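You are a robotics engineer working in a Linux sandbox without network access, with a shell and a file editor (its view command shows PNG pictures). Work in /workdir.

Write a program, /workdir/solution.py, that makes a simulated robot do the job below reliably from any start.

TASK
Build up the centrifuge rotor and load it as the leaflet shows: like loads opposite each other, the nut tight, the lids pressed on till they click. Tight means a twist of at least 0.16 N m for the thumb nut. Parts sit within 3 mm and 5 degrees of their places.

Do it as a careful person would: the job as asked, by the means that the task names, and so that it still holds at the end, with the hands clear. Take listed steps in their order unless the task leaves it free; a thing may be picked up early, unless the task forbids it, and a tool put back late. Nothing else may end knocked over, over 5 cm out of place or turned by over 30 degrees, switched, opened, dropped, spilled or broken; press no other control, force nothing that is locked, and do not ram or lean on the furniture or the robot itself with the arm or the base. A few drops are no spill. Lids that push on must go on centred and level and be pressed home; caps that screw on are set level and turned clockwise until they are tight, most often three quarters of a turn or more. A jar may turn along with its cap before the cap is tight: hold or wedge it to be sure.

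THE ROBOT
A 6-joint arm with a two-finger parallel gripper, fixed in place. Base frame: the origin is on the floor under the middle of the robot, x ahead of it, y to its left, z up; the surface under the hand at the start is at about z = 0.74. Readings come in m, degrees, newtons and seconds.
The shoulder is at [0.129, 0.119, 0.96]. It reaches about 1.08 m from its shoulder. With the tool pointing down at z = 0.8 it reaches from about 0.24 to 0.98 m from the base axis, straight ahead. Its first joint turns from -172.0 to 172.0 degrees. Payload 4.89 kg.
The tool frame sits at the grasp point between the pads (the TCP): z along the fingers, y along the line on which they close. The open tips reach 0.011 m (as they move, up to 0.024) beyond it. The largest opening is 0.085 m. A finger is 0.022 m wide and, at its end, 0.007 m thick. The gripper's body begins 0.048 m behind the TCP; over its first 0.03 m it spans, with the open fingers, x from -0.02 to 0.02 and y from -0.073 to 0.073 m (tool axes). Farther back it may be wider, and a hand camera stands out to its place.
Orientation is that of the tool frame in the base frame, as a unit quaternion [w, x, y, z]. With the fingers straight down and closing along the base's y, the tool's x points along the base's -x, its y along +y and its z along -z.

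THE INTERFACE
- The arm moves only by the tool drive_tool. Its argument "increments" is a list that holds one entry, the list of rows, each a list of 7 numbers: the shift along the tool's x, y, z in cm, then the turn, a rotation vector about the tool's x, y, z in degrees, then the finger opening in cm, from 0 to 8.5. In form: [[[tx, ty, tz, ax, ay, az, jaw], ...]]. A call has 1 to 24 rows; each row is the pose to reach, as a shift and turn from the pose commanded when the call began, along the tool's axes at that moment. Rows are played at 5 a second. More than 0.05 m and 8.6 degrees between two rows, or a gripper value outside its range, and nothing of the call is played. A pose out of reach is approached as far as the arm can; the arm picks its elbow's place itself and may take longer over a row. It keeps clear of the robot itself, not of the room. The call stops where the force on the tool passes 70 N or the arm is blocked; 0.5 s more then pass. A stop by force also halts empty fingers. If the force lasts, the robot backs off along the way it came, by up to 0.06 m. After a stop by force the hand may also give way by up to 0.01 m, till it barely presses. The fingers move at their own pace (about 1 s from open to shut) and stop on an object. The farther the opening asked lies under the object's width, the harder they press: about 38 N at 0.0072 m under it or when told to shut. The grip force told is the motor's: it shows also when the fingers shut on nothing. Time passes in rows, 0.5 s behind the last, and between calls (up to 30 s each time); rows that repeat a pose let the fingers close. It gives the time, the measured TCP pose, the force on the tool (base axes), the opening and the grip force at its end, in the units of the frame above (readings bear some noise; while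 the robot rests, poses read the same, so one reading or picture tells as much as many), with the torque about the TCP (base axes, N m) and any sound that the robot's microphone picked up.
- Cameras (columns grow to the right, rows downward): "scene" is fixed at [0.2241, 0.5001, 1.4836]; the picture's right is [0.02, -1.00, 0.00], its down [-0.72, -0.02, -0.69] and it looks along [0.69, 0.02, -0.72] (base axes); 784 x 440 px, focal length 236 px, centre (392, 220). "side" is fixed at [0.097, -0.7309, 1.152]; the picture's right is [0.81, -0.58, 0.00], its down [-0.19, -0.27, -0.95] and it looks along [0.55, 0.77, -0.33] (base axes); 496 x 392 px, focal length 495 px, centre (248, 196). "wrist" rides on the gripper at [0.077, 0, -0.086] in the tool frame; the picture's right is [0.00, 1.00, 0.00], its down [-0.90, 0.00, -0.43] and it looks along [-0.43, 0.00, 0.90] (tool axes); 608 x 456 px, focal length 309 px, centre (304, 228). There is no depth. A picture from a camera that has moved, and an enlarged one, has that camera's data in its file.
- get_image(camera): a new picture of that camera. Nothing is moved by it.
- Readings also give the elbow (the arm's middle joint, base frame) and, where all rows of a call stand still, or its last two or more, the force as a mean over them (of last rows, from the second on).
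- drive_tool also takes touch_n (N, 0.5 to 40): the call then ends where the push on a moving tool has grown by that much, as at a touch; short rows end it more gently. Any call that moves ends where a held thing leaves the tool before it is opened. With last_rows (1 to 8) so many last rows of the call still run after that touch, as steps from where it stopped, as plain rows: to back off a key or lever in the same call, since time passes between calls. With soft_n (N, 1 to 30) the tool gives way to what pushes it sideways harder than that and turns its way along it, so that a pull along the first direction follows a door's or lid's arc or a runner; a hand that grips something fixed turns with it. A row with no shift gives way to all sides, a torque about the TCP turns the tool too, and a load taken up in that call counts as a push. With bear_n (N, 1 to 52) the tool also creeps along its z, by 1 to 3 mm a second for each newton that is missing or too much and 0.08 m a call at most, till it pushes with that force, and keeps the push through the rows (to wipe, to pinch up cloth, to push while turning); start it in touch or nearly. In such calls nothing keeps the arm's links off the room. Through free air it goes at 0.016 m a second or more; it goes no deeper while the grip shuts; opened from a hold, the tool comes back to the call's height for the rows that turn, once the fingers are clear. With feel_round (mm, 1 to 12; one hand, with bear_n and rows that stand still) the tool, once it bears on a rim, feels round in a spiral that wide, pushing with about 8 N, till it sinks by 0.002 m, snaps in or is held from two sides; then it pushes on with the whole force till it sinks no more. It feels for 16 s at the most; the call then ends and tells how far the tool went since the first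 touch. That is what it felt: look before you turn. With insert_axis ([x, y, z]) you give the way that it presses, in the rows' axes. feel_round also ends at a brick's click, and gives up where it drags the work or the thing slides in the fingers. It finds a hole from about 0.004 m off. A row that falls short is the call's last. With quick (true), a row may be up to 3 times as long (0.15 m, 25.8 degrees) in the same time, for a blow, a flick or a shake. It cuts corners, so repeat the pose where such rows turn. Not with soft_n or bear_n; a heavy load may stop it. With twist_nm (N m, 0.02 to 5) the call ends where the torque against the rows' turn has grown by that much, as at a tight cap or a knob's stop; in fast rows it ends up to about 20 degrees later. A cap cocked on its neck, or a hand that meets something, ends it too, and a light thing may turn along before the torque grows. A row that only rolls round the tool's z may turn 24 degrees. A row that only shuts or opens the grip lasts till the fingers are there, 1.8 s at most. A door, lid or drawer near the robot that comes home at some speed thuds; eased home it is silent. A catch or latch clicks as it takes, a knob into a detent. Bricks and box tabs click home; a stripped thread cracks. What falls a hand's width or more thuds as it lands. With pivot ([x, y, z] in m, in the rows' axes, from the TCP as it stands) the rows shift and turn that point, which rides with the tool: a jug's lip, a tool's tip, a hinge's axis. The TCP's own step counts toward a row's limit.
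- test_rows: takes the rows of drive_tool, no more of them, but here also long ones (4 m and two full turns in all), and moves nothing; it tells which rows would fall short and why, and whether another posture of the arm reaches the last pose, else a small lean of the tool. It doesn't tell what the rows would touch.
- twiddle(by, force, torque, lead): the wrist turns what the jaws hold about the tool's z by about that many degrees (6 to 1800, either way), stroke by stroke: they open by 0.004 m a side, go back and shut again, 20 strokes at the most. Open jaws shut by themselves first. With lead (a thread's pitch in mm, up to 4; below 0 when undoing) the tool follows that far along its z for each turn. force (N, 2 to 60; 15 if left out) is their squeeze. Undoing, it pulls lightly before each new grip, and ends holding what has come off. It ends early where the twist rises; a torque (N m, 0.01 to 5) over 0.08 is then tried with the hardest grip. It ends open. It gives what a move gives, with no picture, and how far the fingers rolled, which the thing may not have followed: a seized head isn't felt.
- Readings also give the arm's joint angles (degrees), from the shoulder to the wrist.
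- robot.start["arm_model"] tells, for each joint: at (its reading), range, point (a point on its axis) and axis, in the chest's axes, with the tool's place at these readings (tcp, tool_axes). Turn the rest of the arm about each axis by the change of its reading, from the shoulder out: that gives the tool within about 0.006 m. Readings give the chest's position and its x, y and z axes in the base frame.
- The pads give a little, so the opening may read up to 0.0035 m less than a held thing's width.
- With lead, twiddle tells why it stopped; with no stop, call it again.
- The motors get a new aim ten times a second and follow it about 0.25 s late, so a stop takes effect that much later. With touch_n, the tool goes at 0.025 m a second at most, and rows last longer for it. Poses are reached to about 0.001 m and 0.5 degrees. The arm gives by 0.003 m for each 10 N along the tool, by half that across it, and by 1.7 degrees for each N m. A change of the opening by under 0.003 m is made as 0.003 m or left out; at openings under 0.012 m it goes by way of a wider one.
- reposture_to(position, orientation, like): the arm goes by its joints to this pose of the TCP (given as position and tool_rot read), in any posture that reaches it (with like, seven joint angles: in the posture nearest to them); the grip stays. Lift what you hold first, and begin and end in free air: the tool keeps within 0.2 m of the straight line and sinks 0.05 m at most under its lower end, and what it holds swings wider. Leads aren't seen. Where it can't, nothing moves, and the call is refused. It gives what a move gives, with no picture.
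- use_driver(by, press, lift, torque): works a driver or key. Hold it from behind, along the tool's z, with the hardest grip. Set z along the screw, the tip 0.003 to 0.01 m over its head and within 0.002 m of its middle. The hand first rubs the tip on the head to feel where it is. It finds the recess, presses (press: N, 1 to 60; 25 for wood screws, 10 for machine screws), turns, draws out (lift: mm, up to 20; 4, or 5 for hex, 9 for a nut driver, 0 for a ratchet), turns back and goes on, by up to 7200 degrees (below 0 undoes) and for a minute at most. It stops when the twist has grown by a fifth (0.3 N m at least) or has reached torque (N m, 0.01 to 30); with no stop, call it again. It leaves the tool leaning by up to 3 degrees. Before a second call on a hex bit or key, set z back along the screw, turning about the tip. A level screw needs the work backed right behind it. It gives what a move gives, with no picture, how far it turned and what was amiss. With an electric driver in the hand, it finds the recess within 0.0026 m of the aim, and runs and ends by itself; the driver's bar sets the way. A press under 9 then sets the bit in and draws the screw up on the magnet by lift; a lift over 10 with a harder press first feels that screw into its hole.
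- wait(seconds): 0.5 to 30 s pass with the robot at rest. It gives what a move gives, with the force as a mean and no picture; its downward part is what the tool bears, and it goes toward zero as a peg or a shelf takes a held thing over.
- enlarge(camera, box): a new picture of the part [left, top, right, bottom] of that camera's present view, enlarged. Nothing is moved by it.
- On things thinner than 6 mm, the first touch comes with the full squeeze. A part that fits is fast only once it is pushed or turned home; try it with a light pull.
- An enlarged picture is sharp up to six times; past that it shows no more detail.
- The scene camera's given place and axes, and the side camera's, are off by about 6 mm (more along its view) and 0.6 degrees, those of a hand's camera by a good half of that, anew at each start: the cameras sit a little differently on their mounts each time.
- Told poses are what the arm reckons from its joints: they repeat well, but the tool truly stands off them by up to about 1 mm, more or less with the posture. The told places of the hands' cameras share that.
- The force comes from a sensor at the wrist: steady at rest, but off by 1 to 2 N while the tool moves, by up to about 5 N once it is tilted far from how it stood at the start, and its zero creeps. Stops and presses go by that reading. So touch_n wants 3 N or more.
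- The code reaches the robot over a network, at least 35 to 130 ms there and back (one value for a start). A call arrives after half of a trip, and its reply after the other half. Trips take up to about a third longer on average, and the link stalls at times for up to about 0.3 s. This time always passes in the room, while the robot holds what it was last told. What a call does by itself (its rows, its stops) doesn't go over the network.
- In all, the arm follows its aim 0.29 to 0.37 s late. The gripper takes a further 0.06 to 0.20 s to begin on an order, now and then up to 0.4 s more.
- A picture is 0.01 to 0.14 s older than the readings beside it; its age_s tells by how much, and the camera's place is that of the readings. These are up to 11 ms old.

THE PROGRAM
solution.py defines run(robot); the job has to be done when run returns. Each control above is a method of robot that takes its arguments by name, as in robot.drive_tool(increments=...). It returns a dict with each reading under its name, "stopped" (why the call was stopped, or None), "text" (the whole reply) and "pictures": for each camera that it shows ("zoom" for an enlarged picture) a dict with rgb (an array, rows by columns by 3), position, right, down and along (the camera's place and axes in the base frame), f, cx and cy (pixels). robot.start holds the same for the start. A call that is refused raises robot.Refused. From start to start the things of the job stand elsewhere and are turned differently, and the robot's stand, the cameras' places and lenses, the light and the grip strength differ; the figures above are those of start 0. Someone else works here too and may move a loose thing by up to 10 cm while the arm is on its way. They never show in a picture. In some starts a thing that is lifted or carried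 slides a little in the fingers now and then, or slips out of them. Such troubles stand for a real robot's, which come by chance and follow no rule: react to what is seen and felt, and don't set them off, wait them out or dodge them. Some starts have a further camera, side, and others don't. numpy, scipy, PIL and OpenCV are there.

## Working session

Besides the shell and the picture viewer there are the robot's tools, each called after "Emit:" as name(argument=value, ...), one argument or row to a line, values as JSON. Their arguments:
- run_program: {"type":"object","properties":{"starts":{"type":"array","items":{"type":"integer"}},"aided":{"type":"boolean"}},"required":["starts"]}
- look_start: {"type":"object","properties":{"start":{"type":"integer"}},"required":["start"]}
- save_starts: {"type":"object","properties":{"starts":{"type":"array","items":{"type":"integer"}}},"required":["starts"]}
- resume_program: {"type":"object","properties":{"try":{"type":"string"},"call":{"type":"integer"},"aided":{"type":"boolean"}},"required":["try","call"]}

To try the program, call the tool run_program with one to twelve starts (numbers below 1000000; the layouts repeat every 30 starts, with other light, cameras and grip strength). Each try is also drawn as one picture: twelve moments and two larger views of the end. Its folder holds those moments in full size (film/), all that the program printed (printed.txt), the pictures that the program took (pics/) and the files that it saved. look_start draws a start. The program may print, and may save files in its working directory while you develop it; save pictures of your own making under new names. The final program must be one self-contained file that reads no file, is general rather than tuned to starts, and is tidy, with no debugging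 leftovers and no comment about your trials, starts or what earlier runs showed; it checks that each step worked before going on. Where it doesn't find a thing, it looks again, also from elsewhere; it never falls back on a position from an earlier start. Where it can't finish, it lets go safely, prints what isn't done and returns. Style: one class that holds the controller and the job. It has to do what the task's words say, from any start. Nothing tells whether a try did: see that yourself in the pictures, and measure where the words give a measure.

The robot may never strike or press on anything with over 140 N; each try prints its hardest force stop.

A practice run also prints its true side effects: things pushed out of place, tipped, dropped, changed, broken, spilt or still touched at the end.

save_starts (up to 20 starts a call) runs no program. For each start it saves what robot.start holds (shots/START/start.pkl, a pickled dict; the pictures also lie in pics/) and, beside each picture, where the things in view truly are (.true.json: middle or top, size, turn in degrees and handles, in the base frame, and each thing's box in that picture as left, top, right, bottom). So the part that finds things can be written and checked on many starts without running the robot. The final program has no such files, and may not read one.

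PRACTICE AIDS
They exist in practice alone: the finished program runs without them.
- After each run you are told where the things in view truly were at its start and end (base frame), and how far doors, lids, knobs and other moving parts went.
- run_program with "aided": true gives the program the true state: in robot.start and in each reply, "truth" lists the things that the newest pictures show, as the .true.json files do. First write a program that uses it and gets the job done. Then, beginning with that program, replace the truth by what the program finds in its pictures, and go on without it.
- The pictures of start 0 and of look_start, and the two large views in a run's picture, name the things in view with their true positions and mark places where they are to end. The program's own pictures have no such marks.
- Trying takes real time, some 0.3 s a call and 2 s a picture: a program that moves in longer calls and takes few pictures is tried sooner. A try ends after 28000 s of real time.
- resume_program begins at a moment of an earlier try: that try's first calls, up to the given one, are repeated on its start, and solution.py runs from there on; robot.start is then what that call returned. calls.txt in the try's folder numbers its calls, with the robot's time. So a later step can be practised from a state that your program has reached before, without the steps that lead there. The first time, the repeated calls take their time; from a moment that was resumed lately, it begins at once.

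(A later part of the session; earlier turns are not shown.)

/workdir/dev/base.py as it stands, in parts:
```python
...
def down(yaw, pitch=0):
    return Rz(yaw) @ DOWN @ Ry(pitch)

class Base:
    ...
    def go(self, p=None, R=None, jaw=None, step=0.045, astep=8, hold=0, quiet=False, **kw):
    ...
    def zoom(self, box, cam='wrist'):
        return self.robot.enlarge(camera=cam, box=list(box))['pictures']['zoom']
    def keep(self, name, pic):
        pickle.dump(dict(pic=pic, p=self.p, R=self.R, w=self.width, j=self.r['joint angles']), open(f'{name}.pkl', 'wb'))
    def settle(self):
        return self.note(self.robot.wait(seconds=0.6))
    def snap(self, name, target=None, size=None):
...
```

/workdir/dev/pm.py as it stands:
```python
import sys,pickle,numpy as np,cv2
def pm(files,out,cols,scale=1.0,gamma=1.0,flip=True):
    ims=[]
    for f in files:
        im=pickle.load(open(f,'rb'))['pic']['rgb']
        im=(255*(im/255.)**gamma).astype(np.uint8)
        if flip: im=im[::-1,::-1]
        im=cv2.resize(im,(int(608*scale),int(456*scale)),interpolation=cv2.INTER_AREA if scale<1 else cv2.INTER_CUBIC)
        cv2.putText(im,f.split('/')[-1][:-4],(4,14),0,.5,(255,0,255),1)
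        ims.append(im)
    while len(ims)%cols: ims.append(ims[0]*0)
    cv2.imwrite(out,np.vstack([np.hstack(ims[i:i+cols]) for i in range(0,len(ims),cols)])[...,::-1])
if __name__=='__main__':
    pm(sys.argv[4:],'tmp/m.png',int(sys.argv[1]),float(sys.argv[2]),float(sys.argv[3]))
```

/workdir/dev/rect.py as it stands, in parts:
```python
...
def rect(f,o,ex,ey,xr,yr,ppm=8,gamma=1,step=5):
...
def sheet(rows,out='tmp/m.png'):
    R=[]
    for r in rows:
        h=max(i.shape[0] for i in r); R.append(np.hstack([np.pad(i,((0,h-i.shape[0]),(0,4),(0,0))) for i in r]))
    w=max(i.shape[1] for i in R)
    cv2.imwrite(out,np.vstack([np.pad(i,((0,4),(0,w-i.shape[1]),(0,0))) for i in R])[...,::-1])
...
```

View /workdir/tmp/m.png

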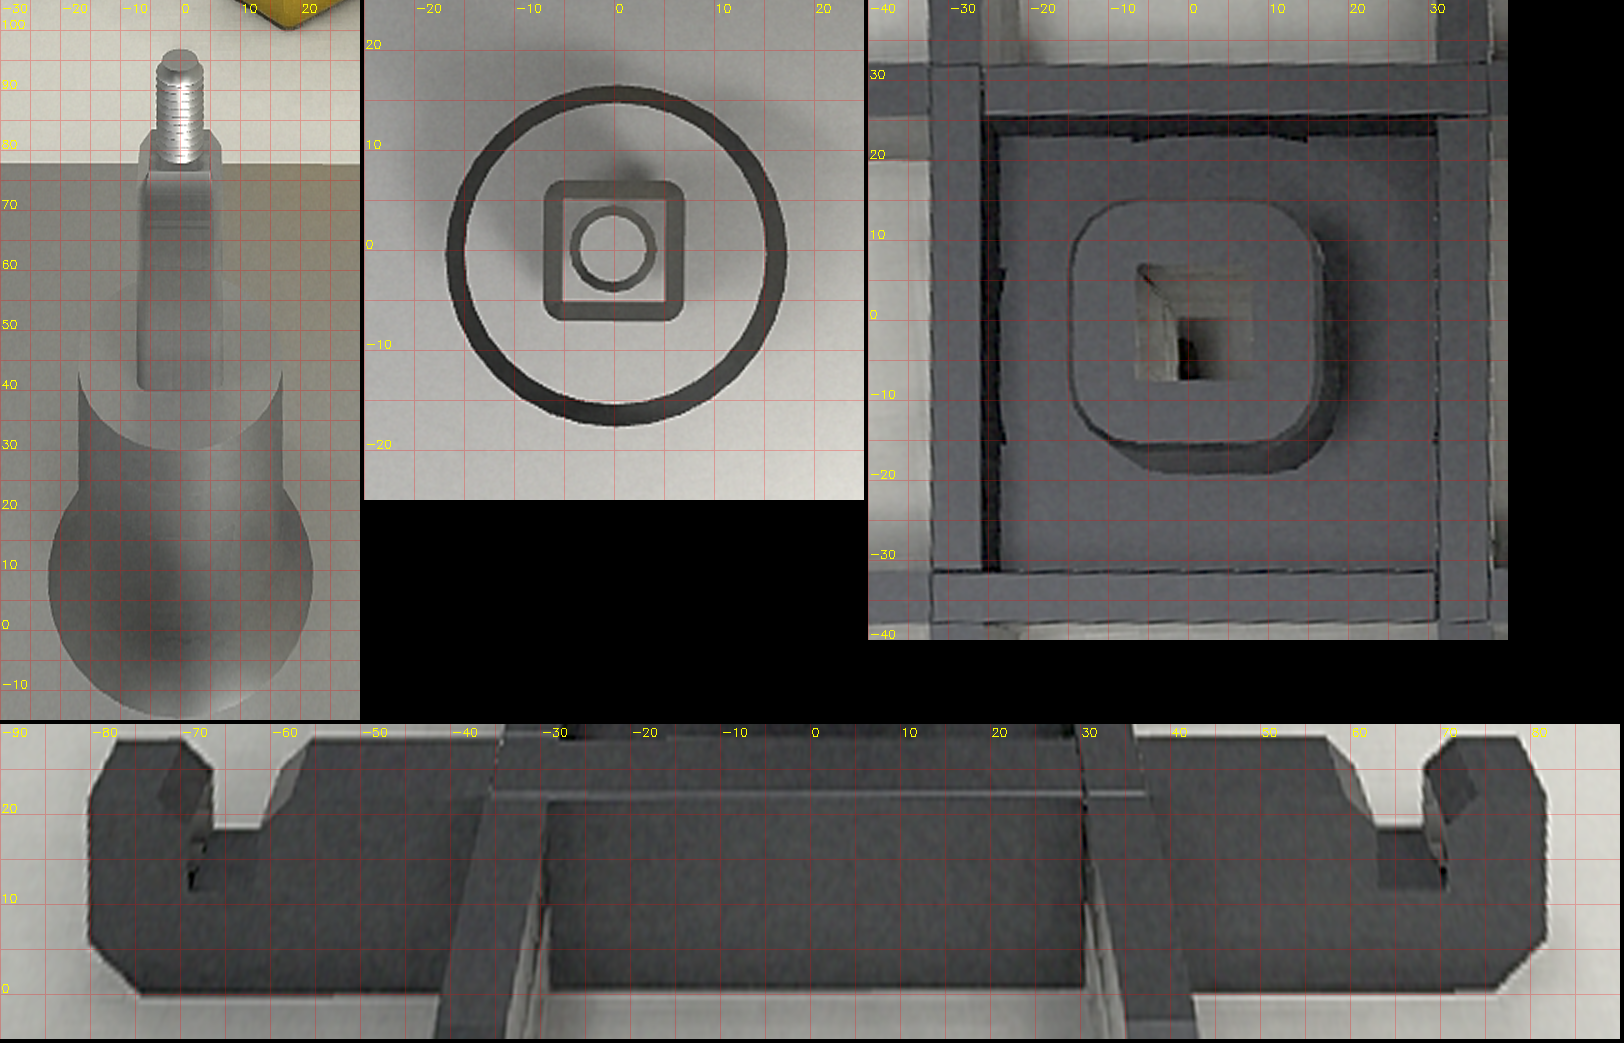

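```bash
cd /workdir; cat > dev/p1_geom.py <<'EOF'
import itertools
from types import SimpleNamespace as Record

import cv2
import numpy as np
from scipy import ndimage
from scipy.spatial.transform import Rotation

MM = 0.001
UP = np.array([0.0, 0.0, 1.0])


# ---------------------------------------------------------------- poses (4 x 4 matrices, metres)

def shift(x=0.0, y=0.0, z=0.0):
    pose = np.eye(4)
    pose[:3, 3] = x, y, z
    return pose


def turn(axis, degrees):
    pose = np.eye(4)
    pose[:3, :3] = Rotation.from_euler(axis, degrees, degrees=True).as_matrix()
    return pose


def nudge(six):
    """The pose of a shift and a rotation vector."""
    pose = shift(*six[:3])
    pose[:3, :3] = Rotation.from_rotvec(six[3:]).as_matrix()
    return pose


def as_six(pose):
    return np.r_[pose[:3, 3], Rotation.from_matrix(pose[:3, :3]).as_rotvec()]


def inverse(pose):
    back = np.eye(4)
    back[:3, :3] = pose[:3, :3].T
    back[:3, 3] = -pose[:3, :3].T @ pose[:3, 3]
    return back


def carry(pose, points):
    return np.asarray(points) @ pose[:3, :3].T + pose[:3, 3]


def unit(vectors):
    return vectors / np.maximum(np.linalg.norm(vectors, axis=-1, keepdims=True), 1e-12)


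def heading(vector):
    return np.degrees(np.arctan2(vector[1], vector[0]))


def wrap(degrees, period=360.0):
    return (degrees + period / 2) % period - period / 2


# ---------------------------------------------------------------- shapes (given in millimetres)

def ring(z, half_x, half_y=None, radius=None, facets=6):
    """A level rectangle with rounded corners, or a circle if only half_x is given."""
    if half_y is None:
        angle = np.arange(32) * np.pi / 16
        return np.c_[half_x * np.cos(angle), half_x * np.sin(angle), np.full(32, z)]
    points = []
    for k, (sx, sy) in enumerate([(1, 1), (-1, 1), (-1, -1), (1, -1)]):
        for angle in (k + np.linspace(0, 1, facets + 1)) * np.pi / 2:
            points.append([sx * (half_x - radius) + radius * np.cos(angle),
                           sy * (half_y - radius) + radius * np.sin(angle), z])
    return np.array(points)


def loft(rings, pose=np.eye(4), spacing=2.0, skip=()):
    """Samples the edges of a surface that runs through the rings, but for the rings in skip.

    Each row holds a point, the edge's direction, the normals of the two faces that meet there,
    and whether the edge is sharp; the others only show as outline.
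    """
    rings = np.array(rings, float) * MM
    following = np.roll(rings, -1, axis=1)
    sides = unit(np.cross(following[:-1] - rings[:-1], rings[1:] - rings[:-1]))
    caps = np.broadcast_to(UP, sides[:1].shape)
    faces = np.concatenate([-caps, sides, caps])
    rows = []

    def sample(start, end, one, other):
        length = np.linalg.norm(end - start)
        count = int(length / (spacing * MM) + 0.63) or 1
        for t in (np.arange(count) + 0.5) / count:
            rows.append([*(start + t * (end - start)), *((end - start) / length),
                         *one, *other, one @ other < 0.9])

    for k, i in np.ndindex(rings.shape[:2]):
        if k not in skip:
            sample(rings[k, i], following[k, i], faces[k, i], faces[k + 1, i])
        if k < len(sides) and np.linalg.norm(rings[k + 1, i] - rings[k, i]) > 2.6 * MM:
            sample(rings[k, i], rings[k + 1, i], sides[k, i - 1], sides[k, i])
    return moved(np.array(rows), pose)


def moved(edges, pose):
    edges = edges.copy()
    edges[:, :12] = (edges[:, :12].reshape(-1, 4, 3) @ pose[:3, :3].T).reshape(-1, 12)
    edges[:, :3] += pose[:3, 3]
    return edges


def block(x, y, z, pose=np.eye(4)):
    """A box as its pose and half sizes; each extent is a (low, high) pair or a half size."""
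    low, high = np.array([e if np.ndim(e) else (-e, e) for e in (x, y, z)], float).T * MM
    return pose @ shift(*(low + high) / 2), (high - low) / 2


def placed(blocks, pose):
    return [(pose @ where, half) for where, half in blocks]


def behind(points, eye, blocks, grow=-0.3 * MM):
    """Which points the blocks hide from the eye."""
    if not blocks or not len(points):
        return np.zeros(len(points), bool)
    poses = np.array([where for where, _ in blocks])
    halves = np.array([half for _, half in blocks])[:, None] + grow
    start = (points[None] - poses[:, None, :3, 3]) @ poses[:, :3, :3]
    way = (eye - points)[None] @ poses[:, :3, :3] + 1e-12
    one, other = (-halves - start) / way, (halves - start) / way
    enter, leave = np.minimum(one, other).max(2), np.maximum(one, other).min(2)
    return ((enter < leave) & (leave > 0) & (enter < 1)).any(0)

EOF
cat > dev/p3_view.py <<'EOF'

# ---------------------------------------------------------------- pictures

def project(view, points):
    local = carry(inverse(view.pose), points)
    depth = np.maximum(local[..., 2], 1e-3)
    return view.f * local[..., :2] / depth[..., None] + view.centre, depth


def rays(view, pixels):
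    flat = (np.asarray(pixels, float) - view.centre) / view.f
    return np.concatenate([flat, np.ones(flat.shape[:-1] + (1,))], -1) @ view.pose[:3, :3].T


def on_level(view, pixels, z):
    """Where the pixels' rays meet the height z."""
    way = rays(view, pixels)
    return view.pose[:3, 3] + way * ((z - view.pose[2, 3]) / way[..., 2])[..., None]


def softened(view, sigma):
    level = max(-1, int(round(2 * np.log2(sigma))))
    if level not in view.soft:
        view.soft[level] = cv2.GaussianBlur(view.rgb.astype(np.float32), (0, 0), 2 ** (level / 2))
    return view.soft[level]


def read(image, pixels):
    pixels = (pixels - 0.5).astype(np.float32)
    return cv2.remap(image, pixels[..., 0], pixels[..., 1], cv2.INTER_LINEAR,
                     borderMode=cv2.BORDER_REPLICATE)


def in_frame(view, pixels, margin=3):
    return ((pixels > margin) & (pixels < np.array(view.rgb.shape[1::-1]) - margin)).all(-1)


def showing(view, shape, pose, others=()):
    """Indices of the shape's edge samples that the view should show."""
    edges = shape.edges
    eye = carry(inverse(pose), view.pose[:3, 3])
    sight = unit(eye - edges[:, :3])
    one, other = (sight * edges[:, 6:9]).sum(1), (sight * edges[:, 9:12]).sum(1)
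    outline = one * other < 0
    crease = (edges[:, 12] > 0) & (np.minimum(one, other) > 0)
    end_on = np.abs((sight * edges[:, 3:6]).sum(1)) > 0.97
    index = np.flatnonzero((outline | crease) & ~end_on)
    index = index[~behind(edges[index, :3], eye, shape.solid)]
    points = carry(pose, edges[index, :3])
    return index[in_frame(view, project(view, points)[0])
                 & ~behind(points, view.pose[:3, 3], list(others), 0.7 * MM)]


def match_edges(view, edges, reach):
    """Looks across each edge sample, as far as reach (m), for a step in the picture.

    Gives the pixels, their normals, the step's offset along them, its weight, and the
    metres to a pixel.
    """
    pixels, depth = project(view, edges[:, :3])
    along = unit(project(view, edges[:, :3] + 1e-4 * edges[:, 3:6])[0] - pixels)
    across = along[:, ::-1] * [1, -1]
    scale = depth / view.f
    span = max(reach / np.median(scale), 2.0)
    step = max(span / 7, 0.6)
    offsets = np.arange(-10, 11) * step
    image = softened(view, max(0.8 * step, 0.8))
    line = pixels[:, None] + offsets[:, None] * across[:, None]
    profile = sum(read(image, line + k * 1.5 * step * along[:, None]) for k in (-1, 0, 1)) / 3
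    slope = np.sqrt(((profile[:, 2:] - profile[:, :-2]) ** 2).mean(2))
    before, middle, after = slope[:, :-2], slope[:, 1:-1], slope[:, 2:]
    peak = (middle >= before) & (middle > after)
    place = offsets[2:-2] + step * 0.5 * (before - after) / np.minimum(before - 2 * middle + after, -1e-6)
    strength = peak * middle ** 2 / (middle ** 2 + 25)
    best = (strength * middle ** 0.3 * np.exp(-np.minimum((place / span) ** 2, 9))).argmax(1)
    rows = np.arange(len(best))
    weight = strength[rows, best]
    return pixels, across, np.where(weight > 0, place[rows, best], span), weight, scale

EOF
cat > dev/measure.py <<'EOF'
import pickle,glob,sys,json
exec(open('dev/p1_geom.py').read()); exec(open('dev/p3_view.py').read())
a=np.radians(25.5)
C0=np.eye(4); C0[:3,:3]=[[0,-np.cos(a),-np.sin(a)],[1,0,0],[0,-np.sin(a),np.cos(a)]]; C0[:3,3]=[.0768,0,-.0862]
def load(f,off=np.array([-.62,-.52,1.29])*1e-3):
    d=pickle.load(open(f,'rb')); w=d['pic']
    T=np.eye(4); T[:3,:3]=Rotation.from_matrix(np.c_[w['right'],w['down'],w['along']]).as_matrix(); T[:3,3]=w['position']-off
    return Record(rgb=w['rgb'],f=w['f'],centre=np.array([w['cx'],w['cy']]),tool=T@inverse(C0),pose=T,soft={},name=f.split('/')[-1][:-4],width=d['w'])
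def S(edges,solid=()): return Record(edges=np.vstack(edges),solid=list(solid))
def stand(d):
    return S([loft([ring(0,d.P,d.P,2,2),ring(d.pt-1,d.P,d.P,2,2),ring(d.pt,d.P-1,d.P-1,1,2)],spacing=5),
      loft([ring(d.pt,d.fl),ring(d.fz,d.cr),ring(d.cz,d.cr)],skip=[1]),
      loft([ring(d.cz,d.sh,d.sh,1.6,3),ring(d.s1,d.sh,d.sh,1.6,3),ring(d.s2,d.st,d.st,.1,3)],spacing=1),
      loft([ring(d.s2,d.u),ring(d.u1,d.u),ring(d.u2,d.ut)],skip=[0],spacing=1)],
      [block(94,94,(0,d.pt))]+[block(15,7.5,(d.pt,d.cz),turn('z',a)) for a in (0,45,90,135)]+[block(6.5,6.5,(d.cz,d.s1)),block(3,3,(d.s2,d.u1))])
def rotor(d):
    h=[(d.L-d.c,0),(d.L,d.c),(d.L,d.H),(d.n+d.w+d.l,d.H),(d.n+d.w,d.H-d.lz),(d.n+d.w,d.nz),(d.n-d.w,d.nz),(d.n-d.w,d.H-d.lz),(d.n-d.w-d.l,d.H)]
    o=np.array(h+[(-x,z) for x,z in h[::-1]])
    arm=loft([np.c_[o,np.full(len(o),y)] for y in (d.y0,d.y1)],turn('x',90))
    sol=[block(59,(-d.y1,-d.y0),(0,d.H)),block(75,(-d.y1,-d.y0),(0,d.nz)),block((73,d.L),(-d.y1,-d.y0),(6,d.H)),block((-d.L,-73),(-d.y1,-d.y0),(6,d.H))]
    return S([moved(arm,turn('z',a)) for a in (0,90,180,270)]+[loft([ring(12,d.hb,d.hb,d.hr),ring(d.hz-1,d.hb,d.hb,d.hr),ring(d.hz,d.hb-1,d.hb-1,d.hr-1),ring(d.hz,d.ho,d.ho,.2),ring(d.hz-2,d.ho,d.ho,.2)],skip=[0,4])],
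      sum([placed(sol,turn('z',a)) for a in (0,90,180,270)],[])+[block(31,31,(0,12)),block(15.5,11,(0,d.hz-1)),block(11,15.5,(0,d.hz-1))])
def bucket(d):
    r=lambda z,i: ring(z,d.x-i,d.y-i,max(d.r-i,.3))
    pin=loft([ring(d.x,d.pr)[::2],ring(d.pl-.7,d.pr)[::2],ring(d.pl,d.pr-.7)[::2]],shift(z=d.pz*MM)@turn('y',90),1,skip=[1])
    return S([loft([r(0,d.bc),r(d.bz,0),r(d.H-d.oz,0),r(d.H,d.o),r(d.H,d.i),r(d.H-d.iz,d.w),r(d.H-d.iz-1,d.w)],skip=[6]),pin,moved(pin,turn('z',180))],
      [block(d.x-1,d.y-1,(1,d.H-3))])
def adapter(d,holes):
    r=lambda z,i: ring(z,d.x-i,d.y-i,d.r,1)
    return S([loft([r(0,d.bc),r(d.bz,0),r(d.H,0)])]+[loft([ring(d.H,d.h+3),ring(d.H,d.h),ring(d.H-d.hz,d.hi),ring(d.H-3,d.hi)],shift(x*MM),skip=[0,3]) for x in holes],[block(d.x-1,d.y-1,(1,d.H-2))])
def lid(d):
    return S([loft([ring(0,d.x,d.y,d.r),ring(d.b,d.x,d.y,d.r),ring(d.b2,d.bx,d.by,d.br),ring(d.H-d.tc,d.bx,d.by,d.br),ring(d.H,d.bx-d.tc,d.by-d.tc,d.br-d.tc)])],[block(d.x-1.5,d.y-1.5,(.5,d.b))])
def nut(d): return S([loft([ring(0,d.r),ring(d.H,d.r),ring(d.H,d.h),ring(d.H-2,d.h)],skip=[3])],[block(9,9,(0,d.H-1))])
def vial(d): return S([loft([ring(0,d.r-d.bc),ring(d.bz,d.r),ring(d.cz,d.r)],skip=[2]),loft([ring(d.cz,d.c),ring(d.H-1,d.c),ring(d.H,d.c-1)])],[block(d.c*.9,d.c*.4,(d.cz,d.H-1),turn('z',a)) for a in (0,45,90,135)])
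at=lambda x,y,yaw,z=.74: shift(x,y,z)@turn('z',yaw)
items=dict(
 stand=(stand,dict(P=95,pt=8,fl=22,fz=14,cr=17,cz=47,sh=7,s1=78,s2=81.5,st=5.2,u=4,u1=93,u2=95,ut=3),at(.588,.177,29)),
 rotor=(rotor,dict(L=81,c=6,H=22,n=66,w=3.7,l=3,lz=3,nz=11.5,y0=29.7,y1=36.3,hb=16,hr=9,hz=36,ho=7.3),at(.604,.607,41)),
 bucket=(bucket,dict(x=29,y=20,r=5,H=66,bc=1.5,bz=2,oz=1,o=.9,i=1.9,iz=1,w=2.9,pr=3.4,pl=37,pz=50),at(.564,.382,-93)),
 yellow=(lambda d:adapter(d,[0]),dict(x=25.5,y=16.5,r=1.5,H=73,bc=1,bz=1.5,h=13.8,hi=12.8,hz=1),at(.777,.236,-21)),
 blue=(lambda d:adapter(d,[-d.s,d.s]),dict(x=25.5,y=16.5,r=1.5,H=73,bc=1,bz=1.5,h=9.5,hi=8.5,hz=1,s=12.5),at(.452,-.057,128)),
 nut=(nut,dict(r=14,H=16,h=4),None),
 bottle=(vial,dict(r=12,bc=1,bz=1,cz=85,c=13.5,H=100),at(.469,-.32,0)),
 lid=(lid,dict(x=31.5,y=22.5,r=7,b=9.5,b2=12,bx=29,by=20,br=5,H=56,tc=1.5),None))
V={k:[load(f) for f in sorted(glob.glob(f'runs/004_start0/{k}?.pkl'))] for k in items}
he=as_six(inverse(C0)@shift(.00166,-.002,-.0033)@C0@nudge([0,0,0,.0025,-.0031,0]))
for vs in V.values():
    for v in vs: v.pose=v.tool@C0@nudge(he)
P={k:v[2] for k,v in items.items()}; Dm={k:dict(v[1]) for k,v in items.items()}
p=on_level(V['nut'][0],[608-337,456-121],.756); P['nut']=at(p[0],p[1],0)
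a,b=on_level(V['lid'][0],[[608-117,456-301],[608-401,456-366]],.782); m=(a+b)/2
P['lid']=at(m[0],m[1],heading(a-b),.7625)@turn('x',90)@turn('x',0); 
if P['lid'][0,2]<0: P['lid']=at(m[0],m[1],heading(b-a),.7625)@turn('x',90)
P['lid']=P['lid']@turn('x',3)
def solve(reach,free_dims,free_he):
    global he
    names=list(items); idx={}; n=6
    for k in names: idx[k]=n; n+=6+len(Dm[k])
    H=np.zeros((n,n)); g=np.zeros(n); stats={}
    for k in names:
        f=items[k][0]; sh=f(Record(**Dm[k])); dE=[]
        for q in Dm[k]:
            e=f(Record(**{**Dm[k],q:Dm[k][q]+1e-3})).edges if free_dims else sh.edges
            dE.append((e[:,:3]-sh.edges[:,:3])*1e6 if e.shape==sh.edges.shape else 0*sh.edges[:,:3])
        rs=[]
        for v in V[k]:
            v.pose=v.tool@C0@nudge(he)
            i=showing(v,sh,P[k]); E=moved(sh.edges[i],P[k]); px,ac,off,w,sc=match_edges(v,E,reach)
            r=off*sc; w=w/(1+(r/(reach*.5))**2)**2/(1e-3)**2; v.fit=(px,ac,off,w*1e-6)
            L=carry(inverse(v.pose),E[:,:3]); G=np.c_[ac,-(ac*L[:,:2]).sum(1)/L[:,2]]
            Jc=-np.c_[G,np.cross(L,G)]; Go=G@v.pose[:3,:3].T@P[k][:3,:3]
            J=np.zeros((len(i),n)); J[:,:6]=Jc; J[:,idx[k]:idx[k]+6]=np.c_[Go,np.cross(sh.edges[i,:3],Go)]
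            for j,e in enumerate(dE): J[:,idx[k]+6+j]=(Go*e[i]).sum(1)
            H+=J.T@(J*w[:,None]); g+=J.T@(w*r); rs.append(np.median(abs(r))*1e3)
        stats[k]=np.round(rs,2)
        pri=np.r_[1e4,1e4,1e4 if k=='lid' else 1e13,[1e2 if k=='lid' else 1e10]*2,1e2,[3e6]*len(Dm[k])]
        H[idx[k]:idx[k]+len(pri),idx[k]:idx[k]+len(pri)]+=np.diag(pri)
    H[:6,:6]+=np.eye(6)*(1e4 if free_he else 1e15)
    x=np.linalg.solve(H,g); he=as_six(nudge(he)@nudge(x[:6]))
    for k in names:
        P[k]=P[k]@nudge(x[idx[k]:idx[k]+6])
        for j,q in enumerate(Dm[k]): Dm[k][q]+=x[idx[k]+6+j]*1e3
    return stats
if __name__=='__main__':
    for reach,fd,fh in [(3e-3,0,0)]*4+[(1.5e-3,0,1)]*3+[(1e-3,1,1)]*5+[(.5e-3,1,1)]*6:
        st=solve(reach,fd,fh)
    print(he*1e3, (C0@nudge(he))[:3,3]*1e3)
    ims=[]
    for k in items:
        print(k,st[k],(P[k][:3,3]*1e3).round(2),Rotation.from_matrix(P[k][:3,:3]).as_euler('xyz',degrees=True).round(2),{q:round(float(x),2) for q,x in Dm[k].items()})
        for v in V[k]:
            im=(255*(v.rgb/255)**.8).astype(np.uint8).copy(); px,ac,off,w=v.fit
            for p_,w_ in zip(px,w): cv2.circle(im,tuple(((p_-.5)*16).astype(int)),14,(0,255,0) if w_>.3 else (255,0,0),-1,cv2.LINE_AA,4)
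            if v.name in sys.argv[1:]: ims.append(im[::-1,::-1])
    cv2.imwrite('tmp/m.png',np.vstack([np.hstack(ims[i:i+3]) for i in range(0,len(ims),3)])[...,::-1])
    pickle.dump((he,P,Dm),open('tmp/meas.pkl','wb'))
EOF
time python3 dev/measure.py stand1 rotor2 bucket3 blue1 bottle1 lid0 lid1 lid2 lid4
```

```text
[-2.26202213  0.06082479 -3.89502869  3.20116929 -2.20391879 -0.78865623] [ 78.42195351  -2.26202213 -89.74178133]
stand [0.11 0.12 0.1  0.15] [588.05 176.94 740.  ] [-0.   -0.   28.66] {'P': 94.91, 'pt': 10.98, 'fl': 22.04, 'fz': 14.0, 'cr': 17.07, 'cz': 45.9, 'sh': 7.01, 's1': 77.07, 's2': 81.4, 'st': 4.94, 'u': 3.97, 'u1': 93.01, 'u2': 94.99, 'ut': 3.01}
rotor [0.08 0.1  0.09 0.1 ] [604.39 606.39 740.  ] [-0.   -0.   41.16] {'L': 81.15, 'c': 5.83, 'H': 21.83, 'n': 66.13, 'w': 3.89, 'l': 3.48, 'lz': 3.47, 'nz': 11.43, 'y0': 29.87, 'y1': 36.82, 'hb': 16.05, 'hr': 9.35, 'hz': 35.99, 'ho': 7.1}
bucket [0.09 0.04 0.12 0.07] [564.2  381.64 740.  ] [  0.   -0.  -92.7] {'x': 29.06, 'y': 20.04, 'r': 6.16, 'H': 66.31, 'bc': 1.6, 'bz': 2.08, 'oz': 1.08, 'o': 0.95, 'i': 2.03, 'iz': 1.09, 'w': 3.04, 'pr': 3.51, 'pl': 37.11, 'pz': 49.26}
yellow [0.02 0.02 0.03] [776.97 235.86 740.  ] [  0.     0.   -20.52] {'x': 25.56, 'y': 16.55, 'r': 2.0, 'H': 73.17, 'bc': 1.0, 'bz': 1.91, 'h': 13.97, 'hi': 12.96, 'hz': 1.0}
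blue [0.03 0.02 0.02] [452.35 -56.75 740.  ] [  0.    -0.   128.24] {'x': 25.6, 'y': 16.57, 'r': 2.01, 'H': 72.92, 'bc': 1.0, 'bz': 1.53, 'h': 9.49, 'hi': 8.47, 'hz': 1.05, 's': 12.55}
nut [0.03 0.08 0.13] [756.69 327.05 740.  ] [ 0.  -0.   3.5] {'r': 15.12, 'H': 15.95, 'h': 4.4}
bottle [0.08 0.07] [ 468.89 -320.02  740.  ] [-0.    0.    8.92] {'r': 12.59, 'bc': 1.11, 'bz': 1.32, 'cz': 86.51, 'c': 13.85, 'H': 100.34}
lid [0.2  0.13 0.06 0.1  0.09] [ 418.18 -199.38  763.74] [92.57  0.13 77.2 ] {'x': 32.1, 'y': 22.82, 'r': 7.0, 'b': 9.87, 'b2': 10.29, 'bx': 29.89, 'by': 20.47, 'br': 5.52, 'H': 57.22, 'tc': 2.19}
real	0m26.558s
user	0m36.757s
sys	0m4.406s
```

View /workdir/tmp/m.png

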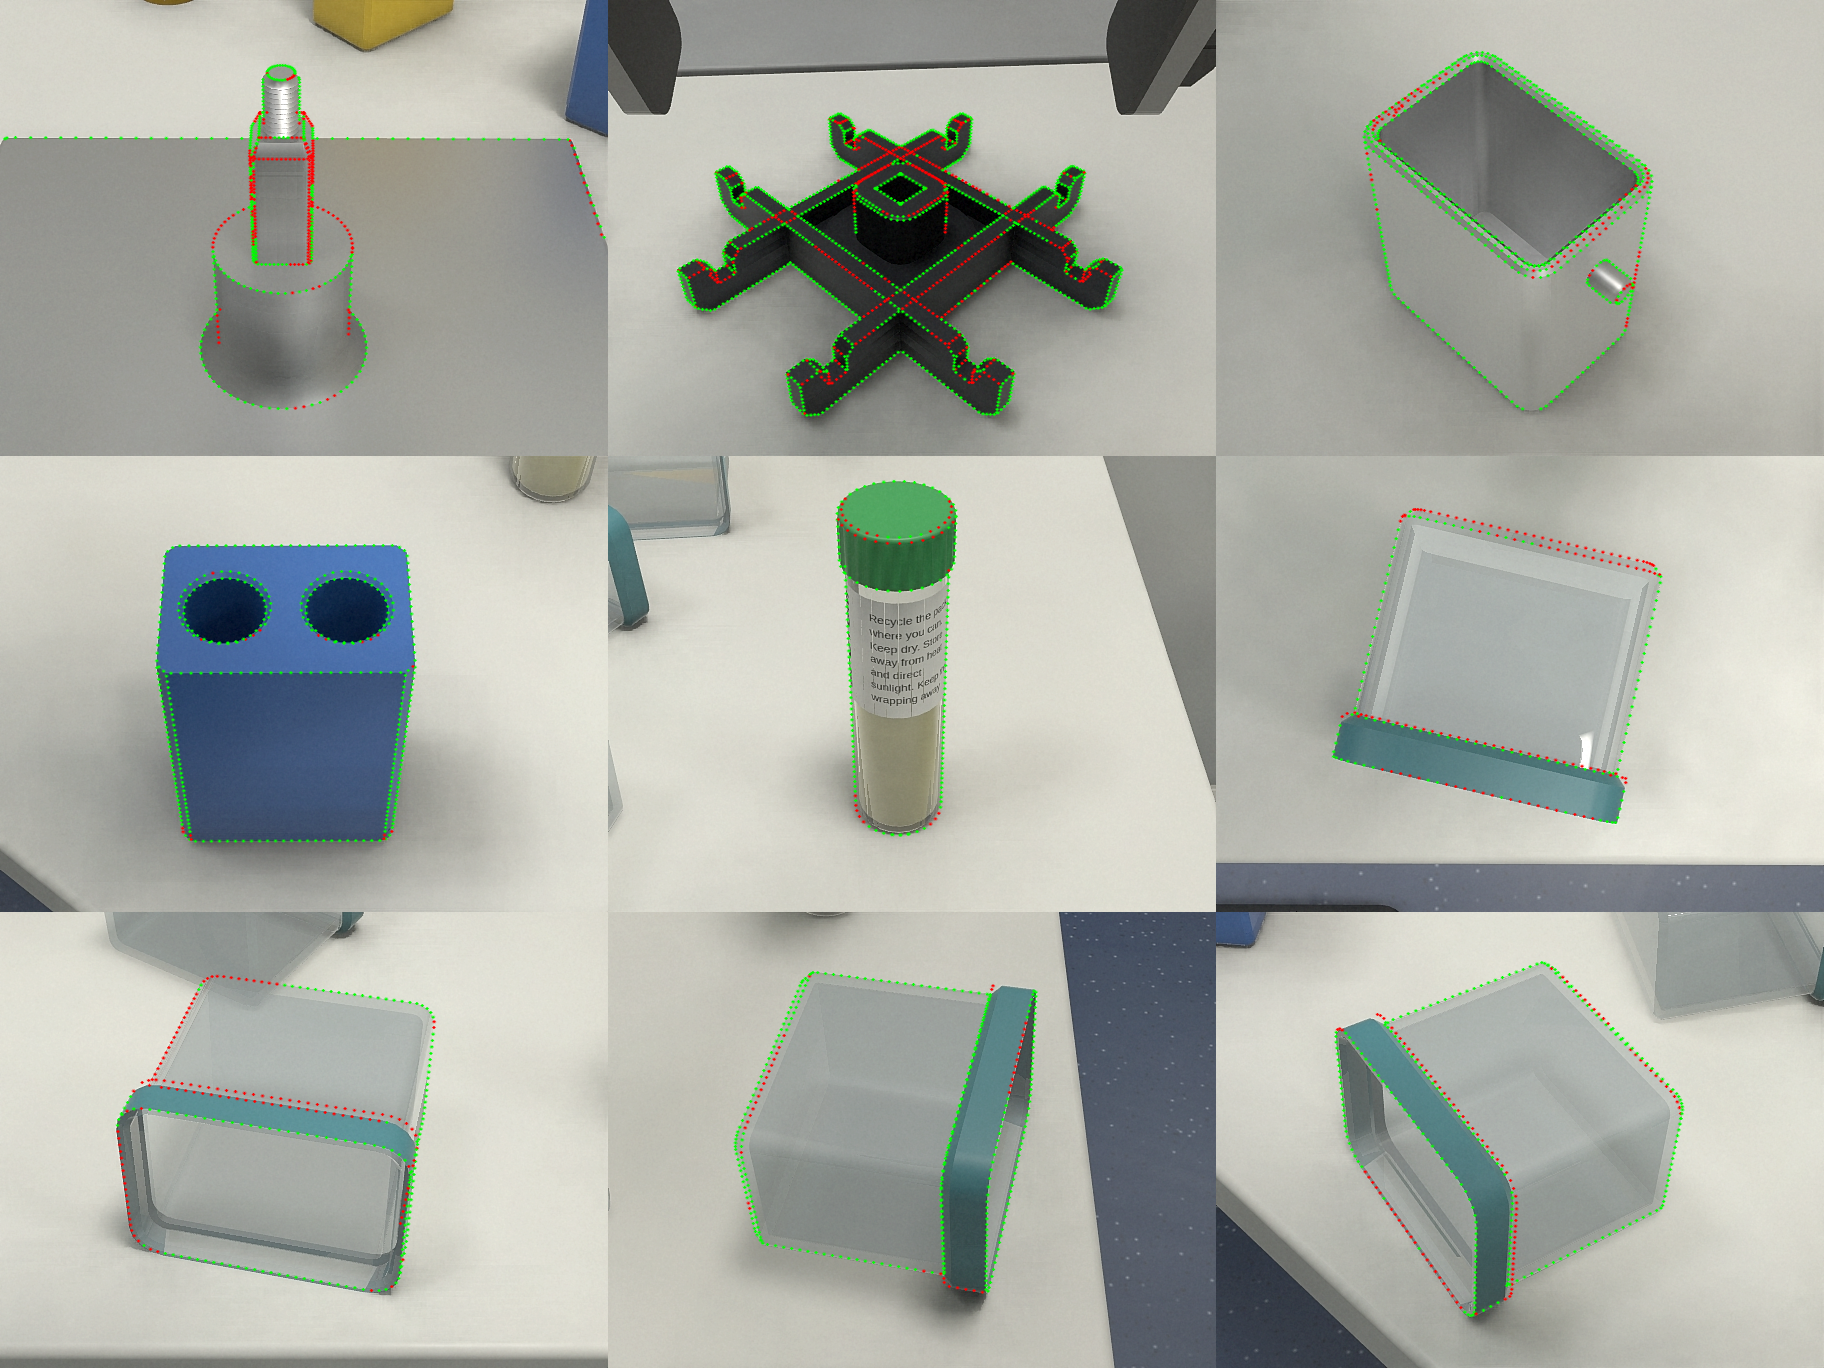

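```bash
cd /workdir; sed -i 's/b=9.5,b2=12,bx=29,by=20,br=5,H=56,tc=1.5/b=8,b2=10.3,bx=29.8,by=20.6,br=5.5,H=57,tc=1.5/; s/x=31.5,y=22.5,r=7,/x=32,y=23,r=8,/; s/pt=8,fl=22,fz=14,cr=17,cz=47,sh=7,s1=78,s2=81.5,st=5.2/pt=9,fl=22,fz=15,cr=17,cz=46,sh=7,s1=77,s2=81,st=5/' dev/measure.py; python3 dev/measure.py lid0 lid1 lid2 | grep -E "^(lid|stand|\[)"
cat > dev/e3.py <<'EOF'
def run(robot):
    b = Base(robot)
    b.go([0.6, 0.12, 1.0], quiet=True)
    b.go([0.47, 0.42, 0.87], down(20), quiet=True)
    for w in (85, 70, 55, 40, 25, 10, 0):
        b.go(jaw=w / 1000, hold=3, quiet=True); b.snap(f'fing{w:02d}')
        if w in (85, 40):
            b.keep(f'fz{w}a', b.zoom([100, 250, 304, 403])); b.keep(f'fz{w}b', b.zoom([304, 250, 508, 403]))
        print(w, b.width, b.r['grip_force'])
    b.go([0.47, 0.42, 1.0], quiet=True)
    for yaw in (54, -36):
        b.go([0.42, -0.28, 0.95], down(yaw), quiet=True)
        for w in ((85, 40, 10) if yaw == 54 else (40, 85)):
            b.go(jaw=w / 1000, hold=3, quiet=True); b.settle()
            b.keep(f'side{yaw}_{w}', b.zoom([120, 0, 376, 230], 'side'))
    rng = np.random.default_rng(0)
    for k in range(6):
        t = np.array([0.6, 0.15, 0.95]) + rng.uniform(-1, 1, 3) * [0.15, 0.2, 0.05]; R = down(rng.uniform(-90, 90))
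        for it in range(4):
            t0 = b.r['clock']
            if it == 1: b.settle()
            else: b.go(t, R, quiet=True)
            print(k, it, ((b.p - t) * 1000).round(1), Rot.from_matrix(R.T @ b.R).as_rotvec(degrees=True).round(2), round(b.r['clock'] - t0, 1), b.f)
EOF
cat dev/base.py dev/e3.py > solution.py
```

```text
[-2.27634023  0.11468673 -3.86899604  3.33487165 -2.16362055 -0.8583843 ] [ 78.36213117  -2.27634023 -89.7414728 ]
stand [0.12 0.12 0.08 0.14] [588.04 176.94 740.  ] [-0.   -0.   28.69] {'P': 94.91, 'pt': 11.02, 'fl': 22.03, 'fz': 15.0, 'cr': 17.07, 'cz': 45.94, 'sh': 7.03, 's1': 76.65, 's2': 80.03, 'st': 5.01, 'u': 3.96, 'u1': 93.04, 'u2': 95.02, 'ut': 3.0}
lid [0.2  0.09 0.04 0.05 0.04] [ 418.2  -199.36  763.28] [92.54  0.11 77.19] {'x': 32.19, 'y': 23.32, 'r': 7.84, 'b': 8.02, 'b2': 10.24, 'bx': 29.91, 'by': 20.96, 'br': 5.62, 'H': 57.18, 'tc': 2.21}
```

Emit:
run_program(
  starts=[0],
)

```text
start 0: the program ran to its end; ended at 89 s after 69 calls; force stops 0; side effects: none; picture: runs/005_start0/film.png
truly, at the start (base frame, m): rotor stand middle [0.588, 0.177, 0.787], turned 29.0 degrees; centrifuge rotor middle [0.604, 0.607, 0.758], turned 131.0 degrees; rotor bucket middle [0.421, 0.241, 0.773], turned -91.0 degrees; tube adapter middle [0.762, 0.128, 0.776], turned -11.0 degrees; culture tube middle [0.655, -0.031, 0.795], turned -95.0 degrees; culture tube middle [0.651, -0.081, 0.795], turned -95.0 degrees; rotor bucket middle [0.564, 0.382, 0.773], turned -93.0 degrees; tube adapter middle [0.452, -0.057, 0.776], turned 128.0 degrees; culture tube middle [0.707, -0.035, 0.795], turned -95.0 degrees; culture tube middle [0.703, -0.085, 0.795], turned -95.0 degrees; rotor bucket middle [0.783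, 0.442, 0.773], turned -52.0 degrees; tube adapter middle [0.777, 0.236, 0.776], turned -21.0 degrees; specimen bottle middle [0.469, -0.32, 0.79], turned -103.0 degrees; rotor bucket middle [0.439, 0.58, 0.773], turned -103.0 degrees; tube adapter middle [0.845, -0.176, 0.776], turned 89.0 degrees; specimen bottle middle [0.586, -0.052, 0.79], turned -108.0 degrees
truly, at the end (base frame, m): rotor stand middle [0.588, 0.177, 0.787], turned 29.0 degrees; centrifuge rotor middle [0.604, 0.607, 0.758], turned 131.0 degrees; rotor bucket middle [0.421, 0.241, 0.773], turned -91.0 degrees; tube adapter middle [0.762, 0.128, 0.776], turned -11.0 degrees; culture tube middle [0.655, -0.031, 0.795], turned -95.0 degrees; culture tube middle [0.651, -0.081, 0.795], turned -95.0 degrees; rotor bucket middle [0.564, 0.382, 0.773], turned -93.0 degrees; tube adapter middle [0.452, -0.057, 0.776], turned 128.0 degrees; culture tube middle [0.707, -0.035, 0.795], turned -95.0 degrees; culture tube middle [0.703, -0.085, 0.795], turned -95.0 degrees; rotor bucket middle [0.783, 0.442, 0.773], turned -52.0 degrees; tube adapter middle [0.777, 0.236, 0.776], turned -21.0 degrees; specimen bottle middle [0.469, -0.32, 0.79], turned -103.0 degrees; rotor bucket middle [0.439, 0.58, 0.773], turned -103.0 degrees; tube adapter middle [0.845, -0.176, 0.776], turned 89.0 degrees; specimen bottle middle [0.586, -0.052, 0.79], turned -108.0 degrees
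85 0.0851 0.1
70 0.0703 0.1
55 0.0553 0.0
40 0.0403 0.0
25 0.0252 0.1
10 0.0105 0.0
0 0.0 27.9
0 0 [-0.2  0.2 -0.6] [-0.24 -0.09  0.06] 3.0 [-0.2  0.  -0.4]
0 1 [-0.2 -0.3 -0.8] [-0.07 -0.25  0.06] 1.1 [-0.3 -0.1 -0.4]
0 2 [-0.1 -0.3  0.3] [-0.09  0.24  0.22] 0.9 [-0.3 -0.1 -0.4]
0 3 [-0.1 -0.2  0.3] [ 0.   -0.16 -0.43] 0.9 [-0.5  0.  -0.1]
1 0 [ 1.2  0.1 -0.3] [-0.08  0.21  0.34] 3.9 [-0.8  0.3 -0.1]
1 1 [ 1.2 -0.2 -0.2] [-0.15  0.07  0.34] 1.2 [-0.5 -0.4 -0.1]
1 2 [ 0.  -0.  -0.2] [-0.15  0.07 -0.06] 0.9 [-0.4 -0.1 -0.1]
1 3 [-0.2  0.5 -0.4] [ 0.12 -0.32 -0.06] 0.8 [ 0.   0.1 -0.1]
2 0 [-0.2 -0.2  0.6] [ 0.   -0.32  0.09] 4.1 [-0.7  0.3  0. ]
2 1 [ 0.  -0.2  0.6] [ 0.   -0.32 -0.16] 1.2 [-0.2  0.  -0.2]
2 2 [ 0.   0.1 -0.3] [-0.    0.16 -0.16] 0.9 [-0.4  0.3  0. ]
2 3 [0.  0.3 0.7] [ 0.   -0.32  0.49] 0.9 [-0.5  0.2  0. ]
3 0 [ 1.6  0.8 -2.6] [ 0.21  0.14 -0.33] 3.3 [-0.6  0.1  0. ]
3 1 [ 1.6  0.8 -2.6] [ 0.21  0.14 -0.33] 1.2 [-0.6  0.2  0. ]
3 2 [-0.7 -0.4 -0.2] [-0.31 -0.09  0.18] 1.8 [-0.5  0.1 -0.2]
3 3 [ 0.6 -0.5 -0.2] [0.21 0.14 0.18] 0.8 [-0.4  0.1  0. ]
4 0 [-0.8  1.   0.8] [-0.2   0.26 -0.02] 2.0 [-0.7  0.4 -0.1]
4 1 [-0.9  0.6  0.8] [-0.2   0.26 -0.02] 1.2 [-0.5 -0.1  0.1]
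4 2 [ 0.  -0.5 -0.1] [ 0.19 -0.37 -0.02] 0.8 [-0.4  0.2  0.1]
4 3 [0.2 0.6 0.1] [-0.21  0.14 -0.02] 0.9 [-0.5  0.   0.1]
5 0 [ 0.3 -0.9  0. ] [ 0.11  0.03 -0.22] 2.4 [-0.5  0.1 -0.3]
5 1 [ 0.4 -1.   0.1] [ 0.11  0.03 -0.22] 1.2 [-0.3  0.1 -0.4]
5 2 [-0.7 -0.   0.1] [ 0.11  0.03 -0.22] 0.9 [-0.1 -0.1 -0.3]
5 3 [ 0.3 -0.  -0.3] [-0.31 -0.19  0.26] 0.9 [-0.4  0.2 -0.5]
```

```bash
cd /workdir; R=runs/005_start0; sed -i 's/flip=True/flip=False/' dev/pm.py; python3 dev/pm.py 4 0.75 0.6 $R/side*.pkl $R/fing85.pkl $R/fing40.pkl $R/fing00.pkl $R/fz*.pkl
```

```text
(no output)
```

View /workdir/tmp/m.png

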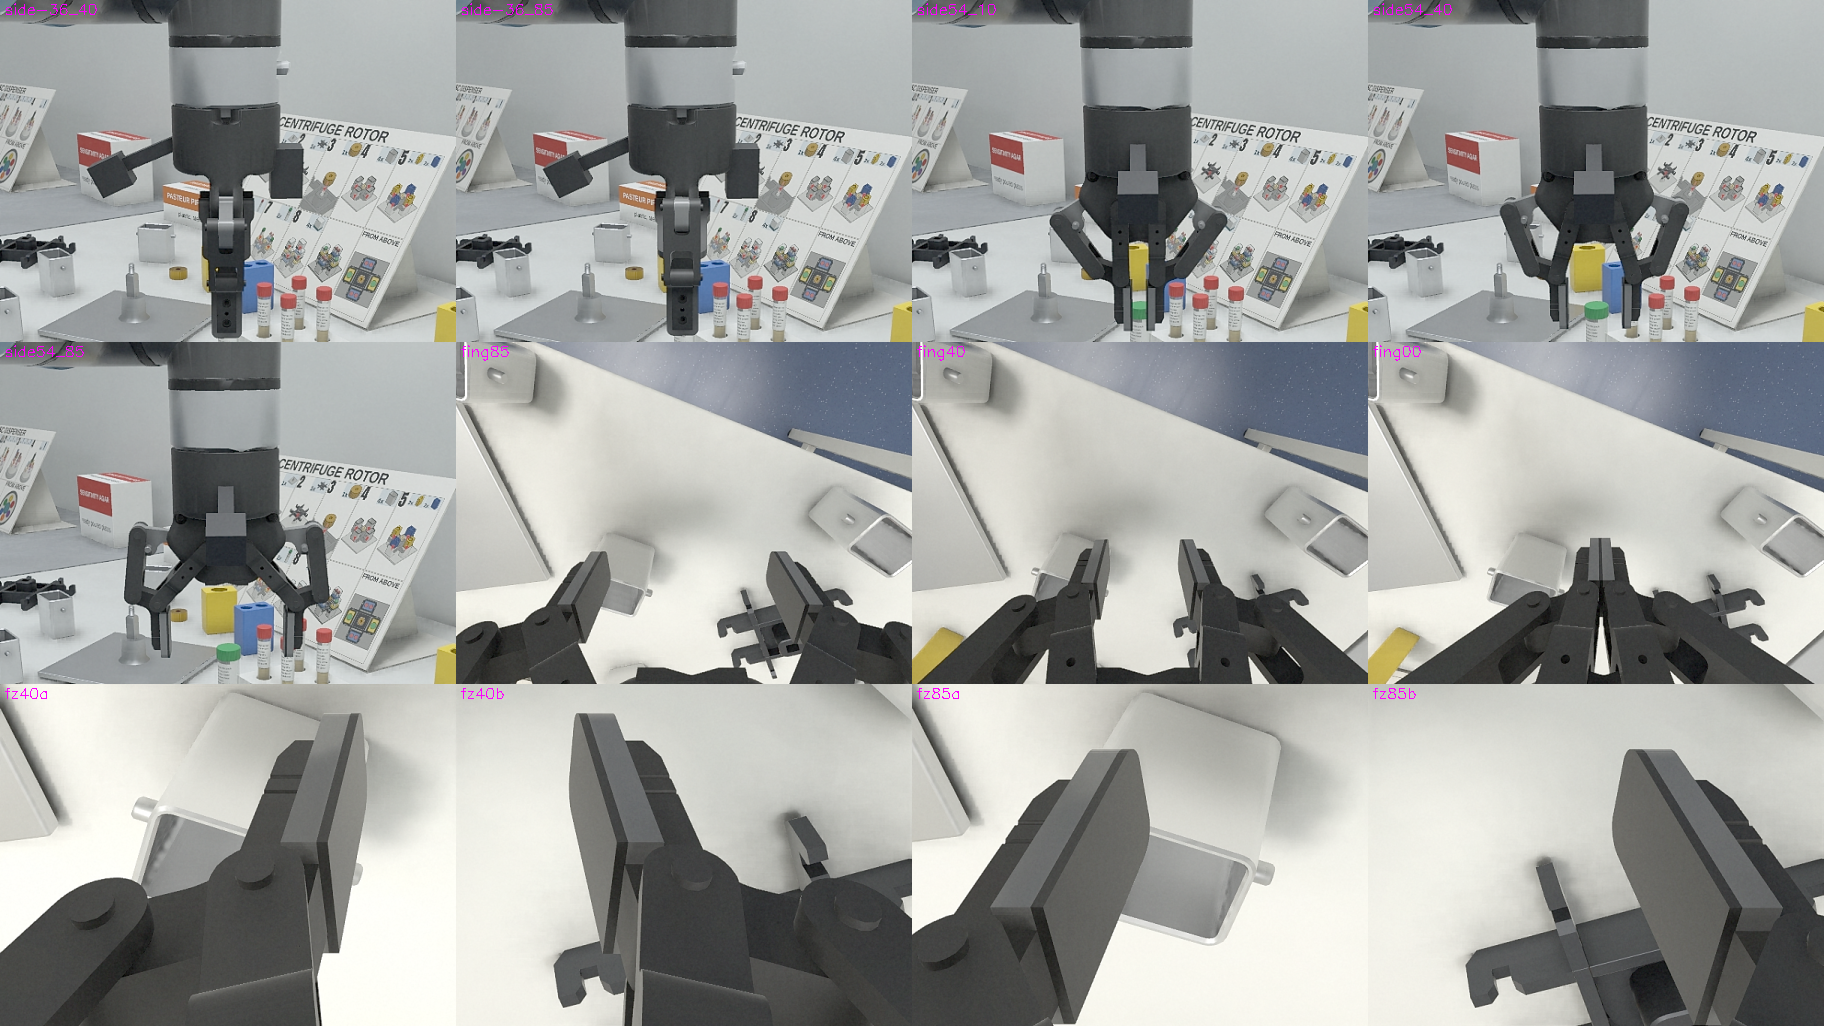

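```bash
cd /workdir; cat > dev/fing.py <<'EOF'
import sys; sys.argv=sys.argv[:1]
exec(open('dev/measure.py').read().split('def S(')[0])
sys.path.insert(0,'dev'); import rect as RC
he,_,_=pickle.load(open('tmp/meas.pkl','rb'))
D='runs/005_start0/'
def scam(f):
    d=pickle.load(open(f,'rb')); w=d['pic']; R=d['R']
    return w,R.T@(w['position']-d['p']),R.T@np.c_[w['right'],w['down'],w['along']]
RC.cam=scam
X,Y,Z=np.eye(3)
r1=[RC.rect(D+f'side54_{w}.pkl',[0.005,0,0],Y,-Z,(-90,90),(-35,150),2.6,.5,10) for w in (85,40,10)]+[RC.rect(D+'side-36_40.pkl',[0,0,0],X,-Z,(-70,115),(-35,150),2.6,.5,10)]
def wcam(f):
    d=pickle.load(open(f,'rb')); T=C0@nudge(he); return d['pic'],T[:3,3],T[:3,:3]
RC.cam=wcam
r2=[RC.rect(D+'fz85b.pkl',[0.011,0,0],Y,-Z,(35,62),(-16,32),11,.5),RC.rect(D+'fz85a.pkl',[0.011,0,0],Y,-Z,(-62,-35),(-16,32),11,.5),RC.rect(D+'fz85b.pkl',[0,0.04255,0],X,-Z,(-15,15),(-16,32),11,.5),RC.rect(D+'fz40b.pkl',[0.011,0,0],Y,-Z,(15,40),(-26,22),11,.5),RC.rect(D+'fz40b.pkl',[0,0.02015,0],X,-Z,(-15,15),(-26,22),11,.5)]
RC.sheet([r1,r2])
EOF
python3 dev/fing.py
```

```text
(no output)
```

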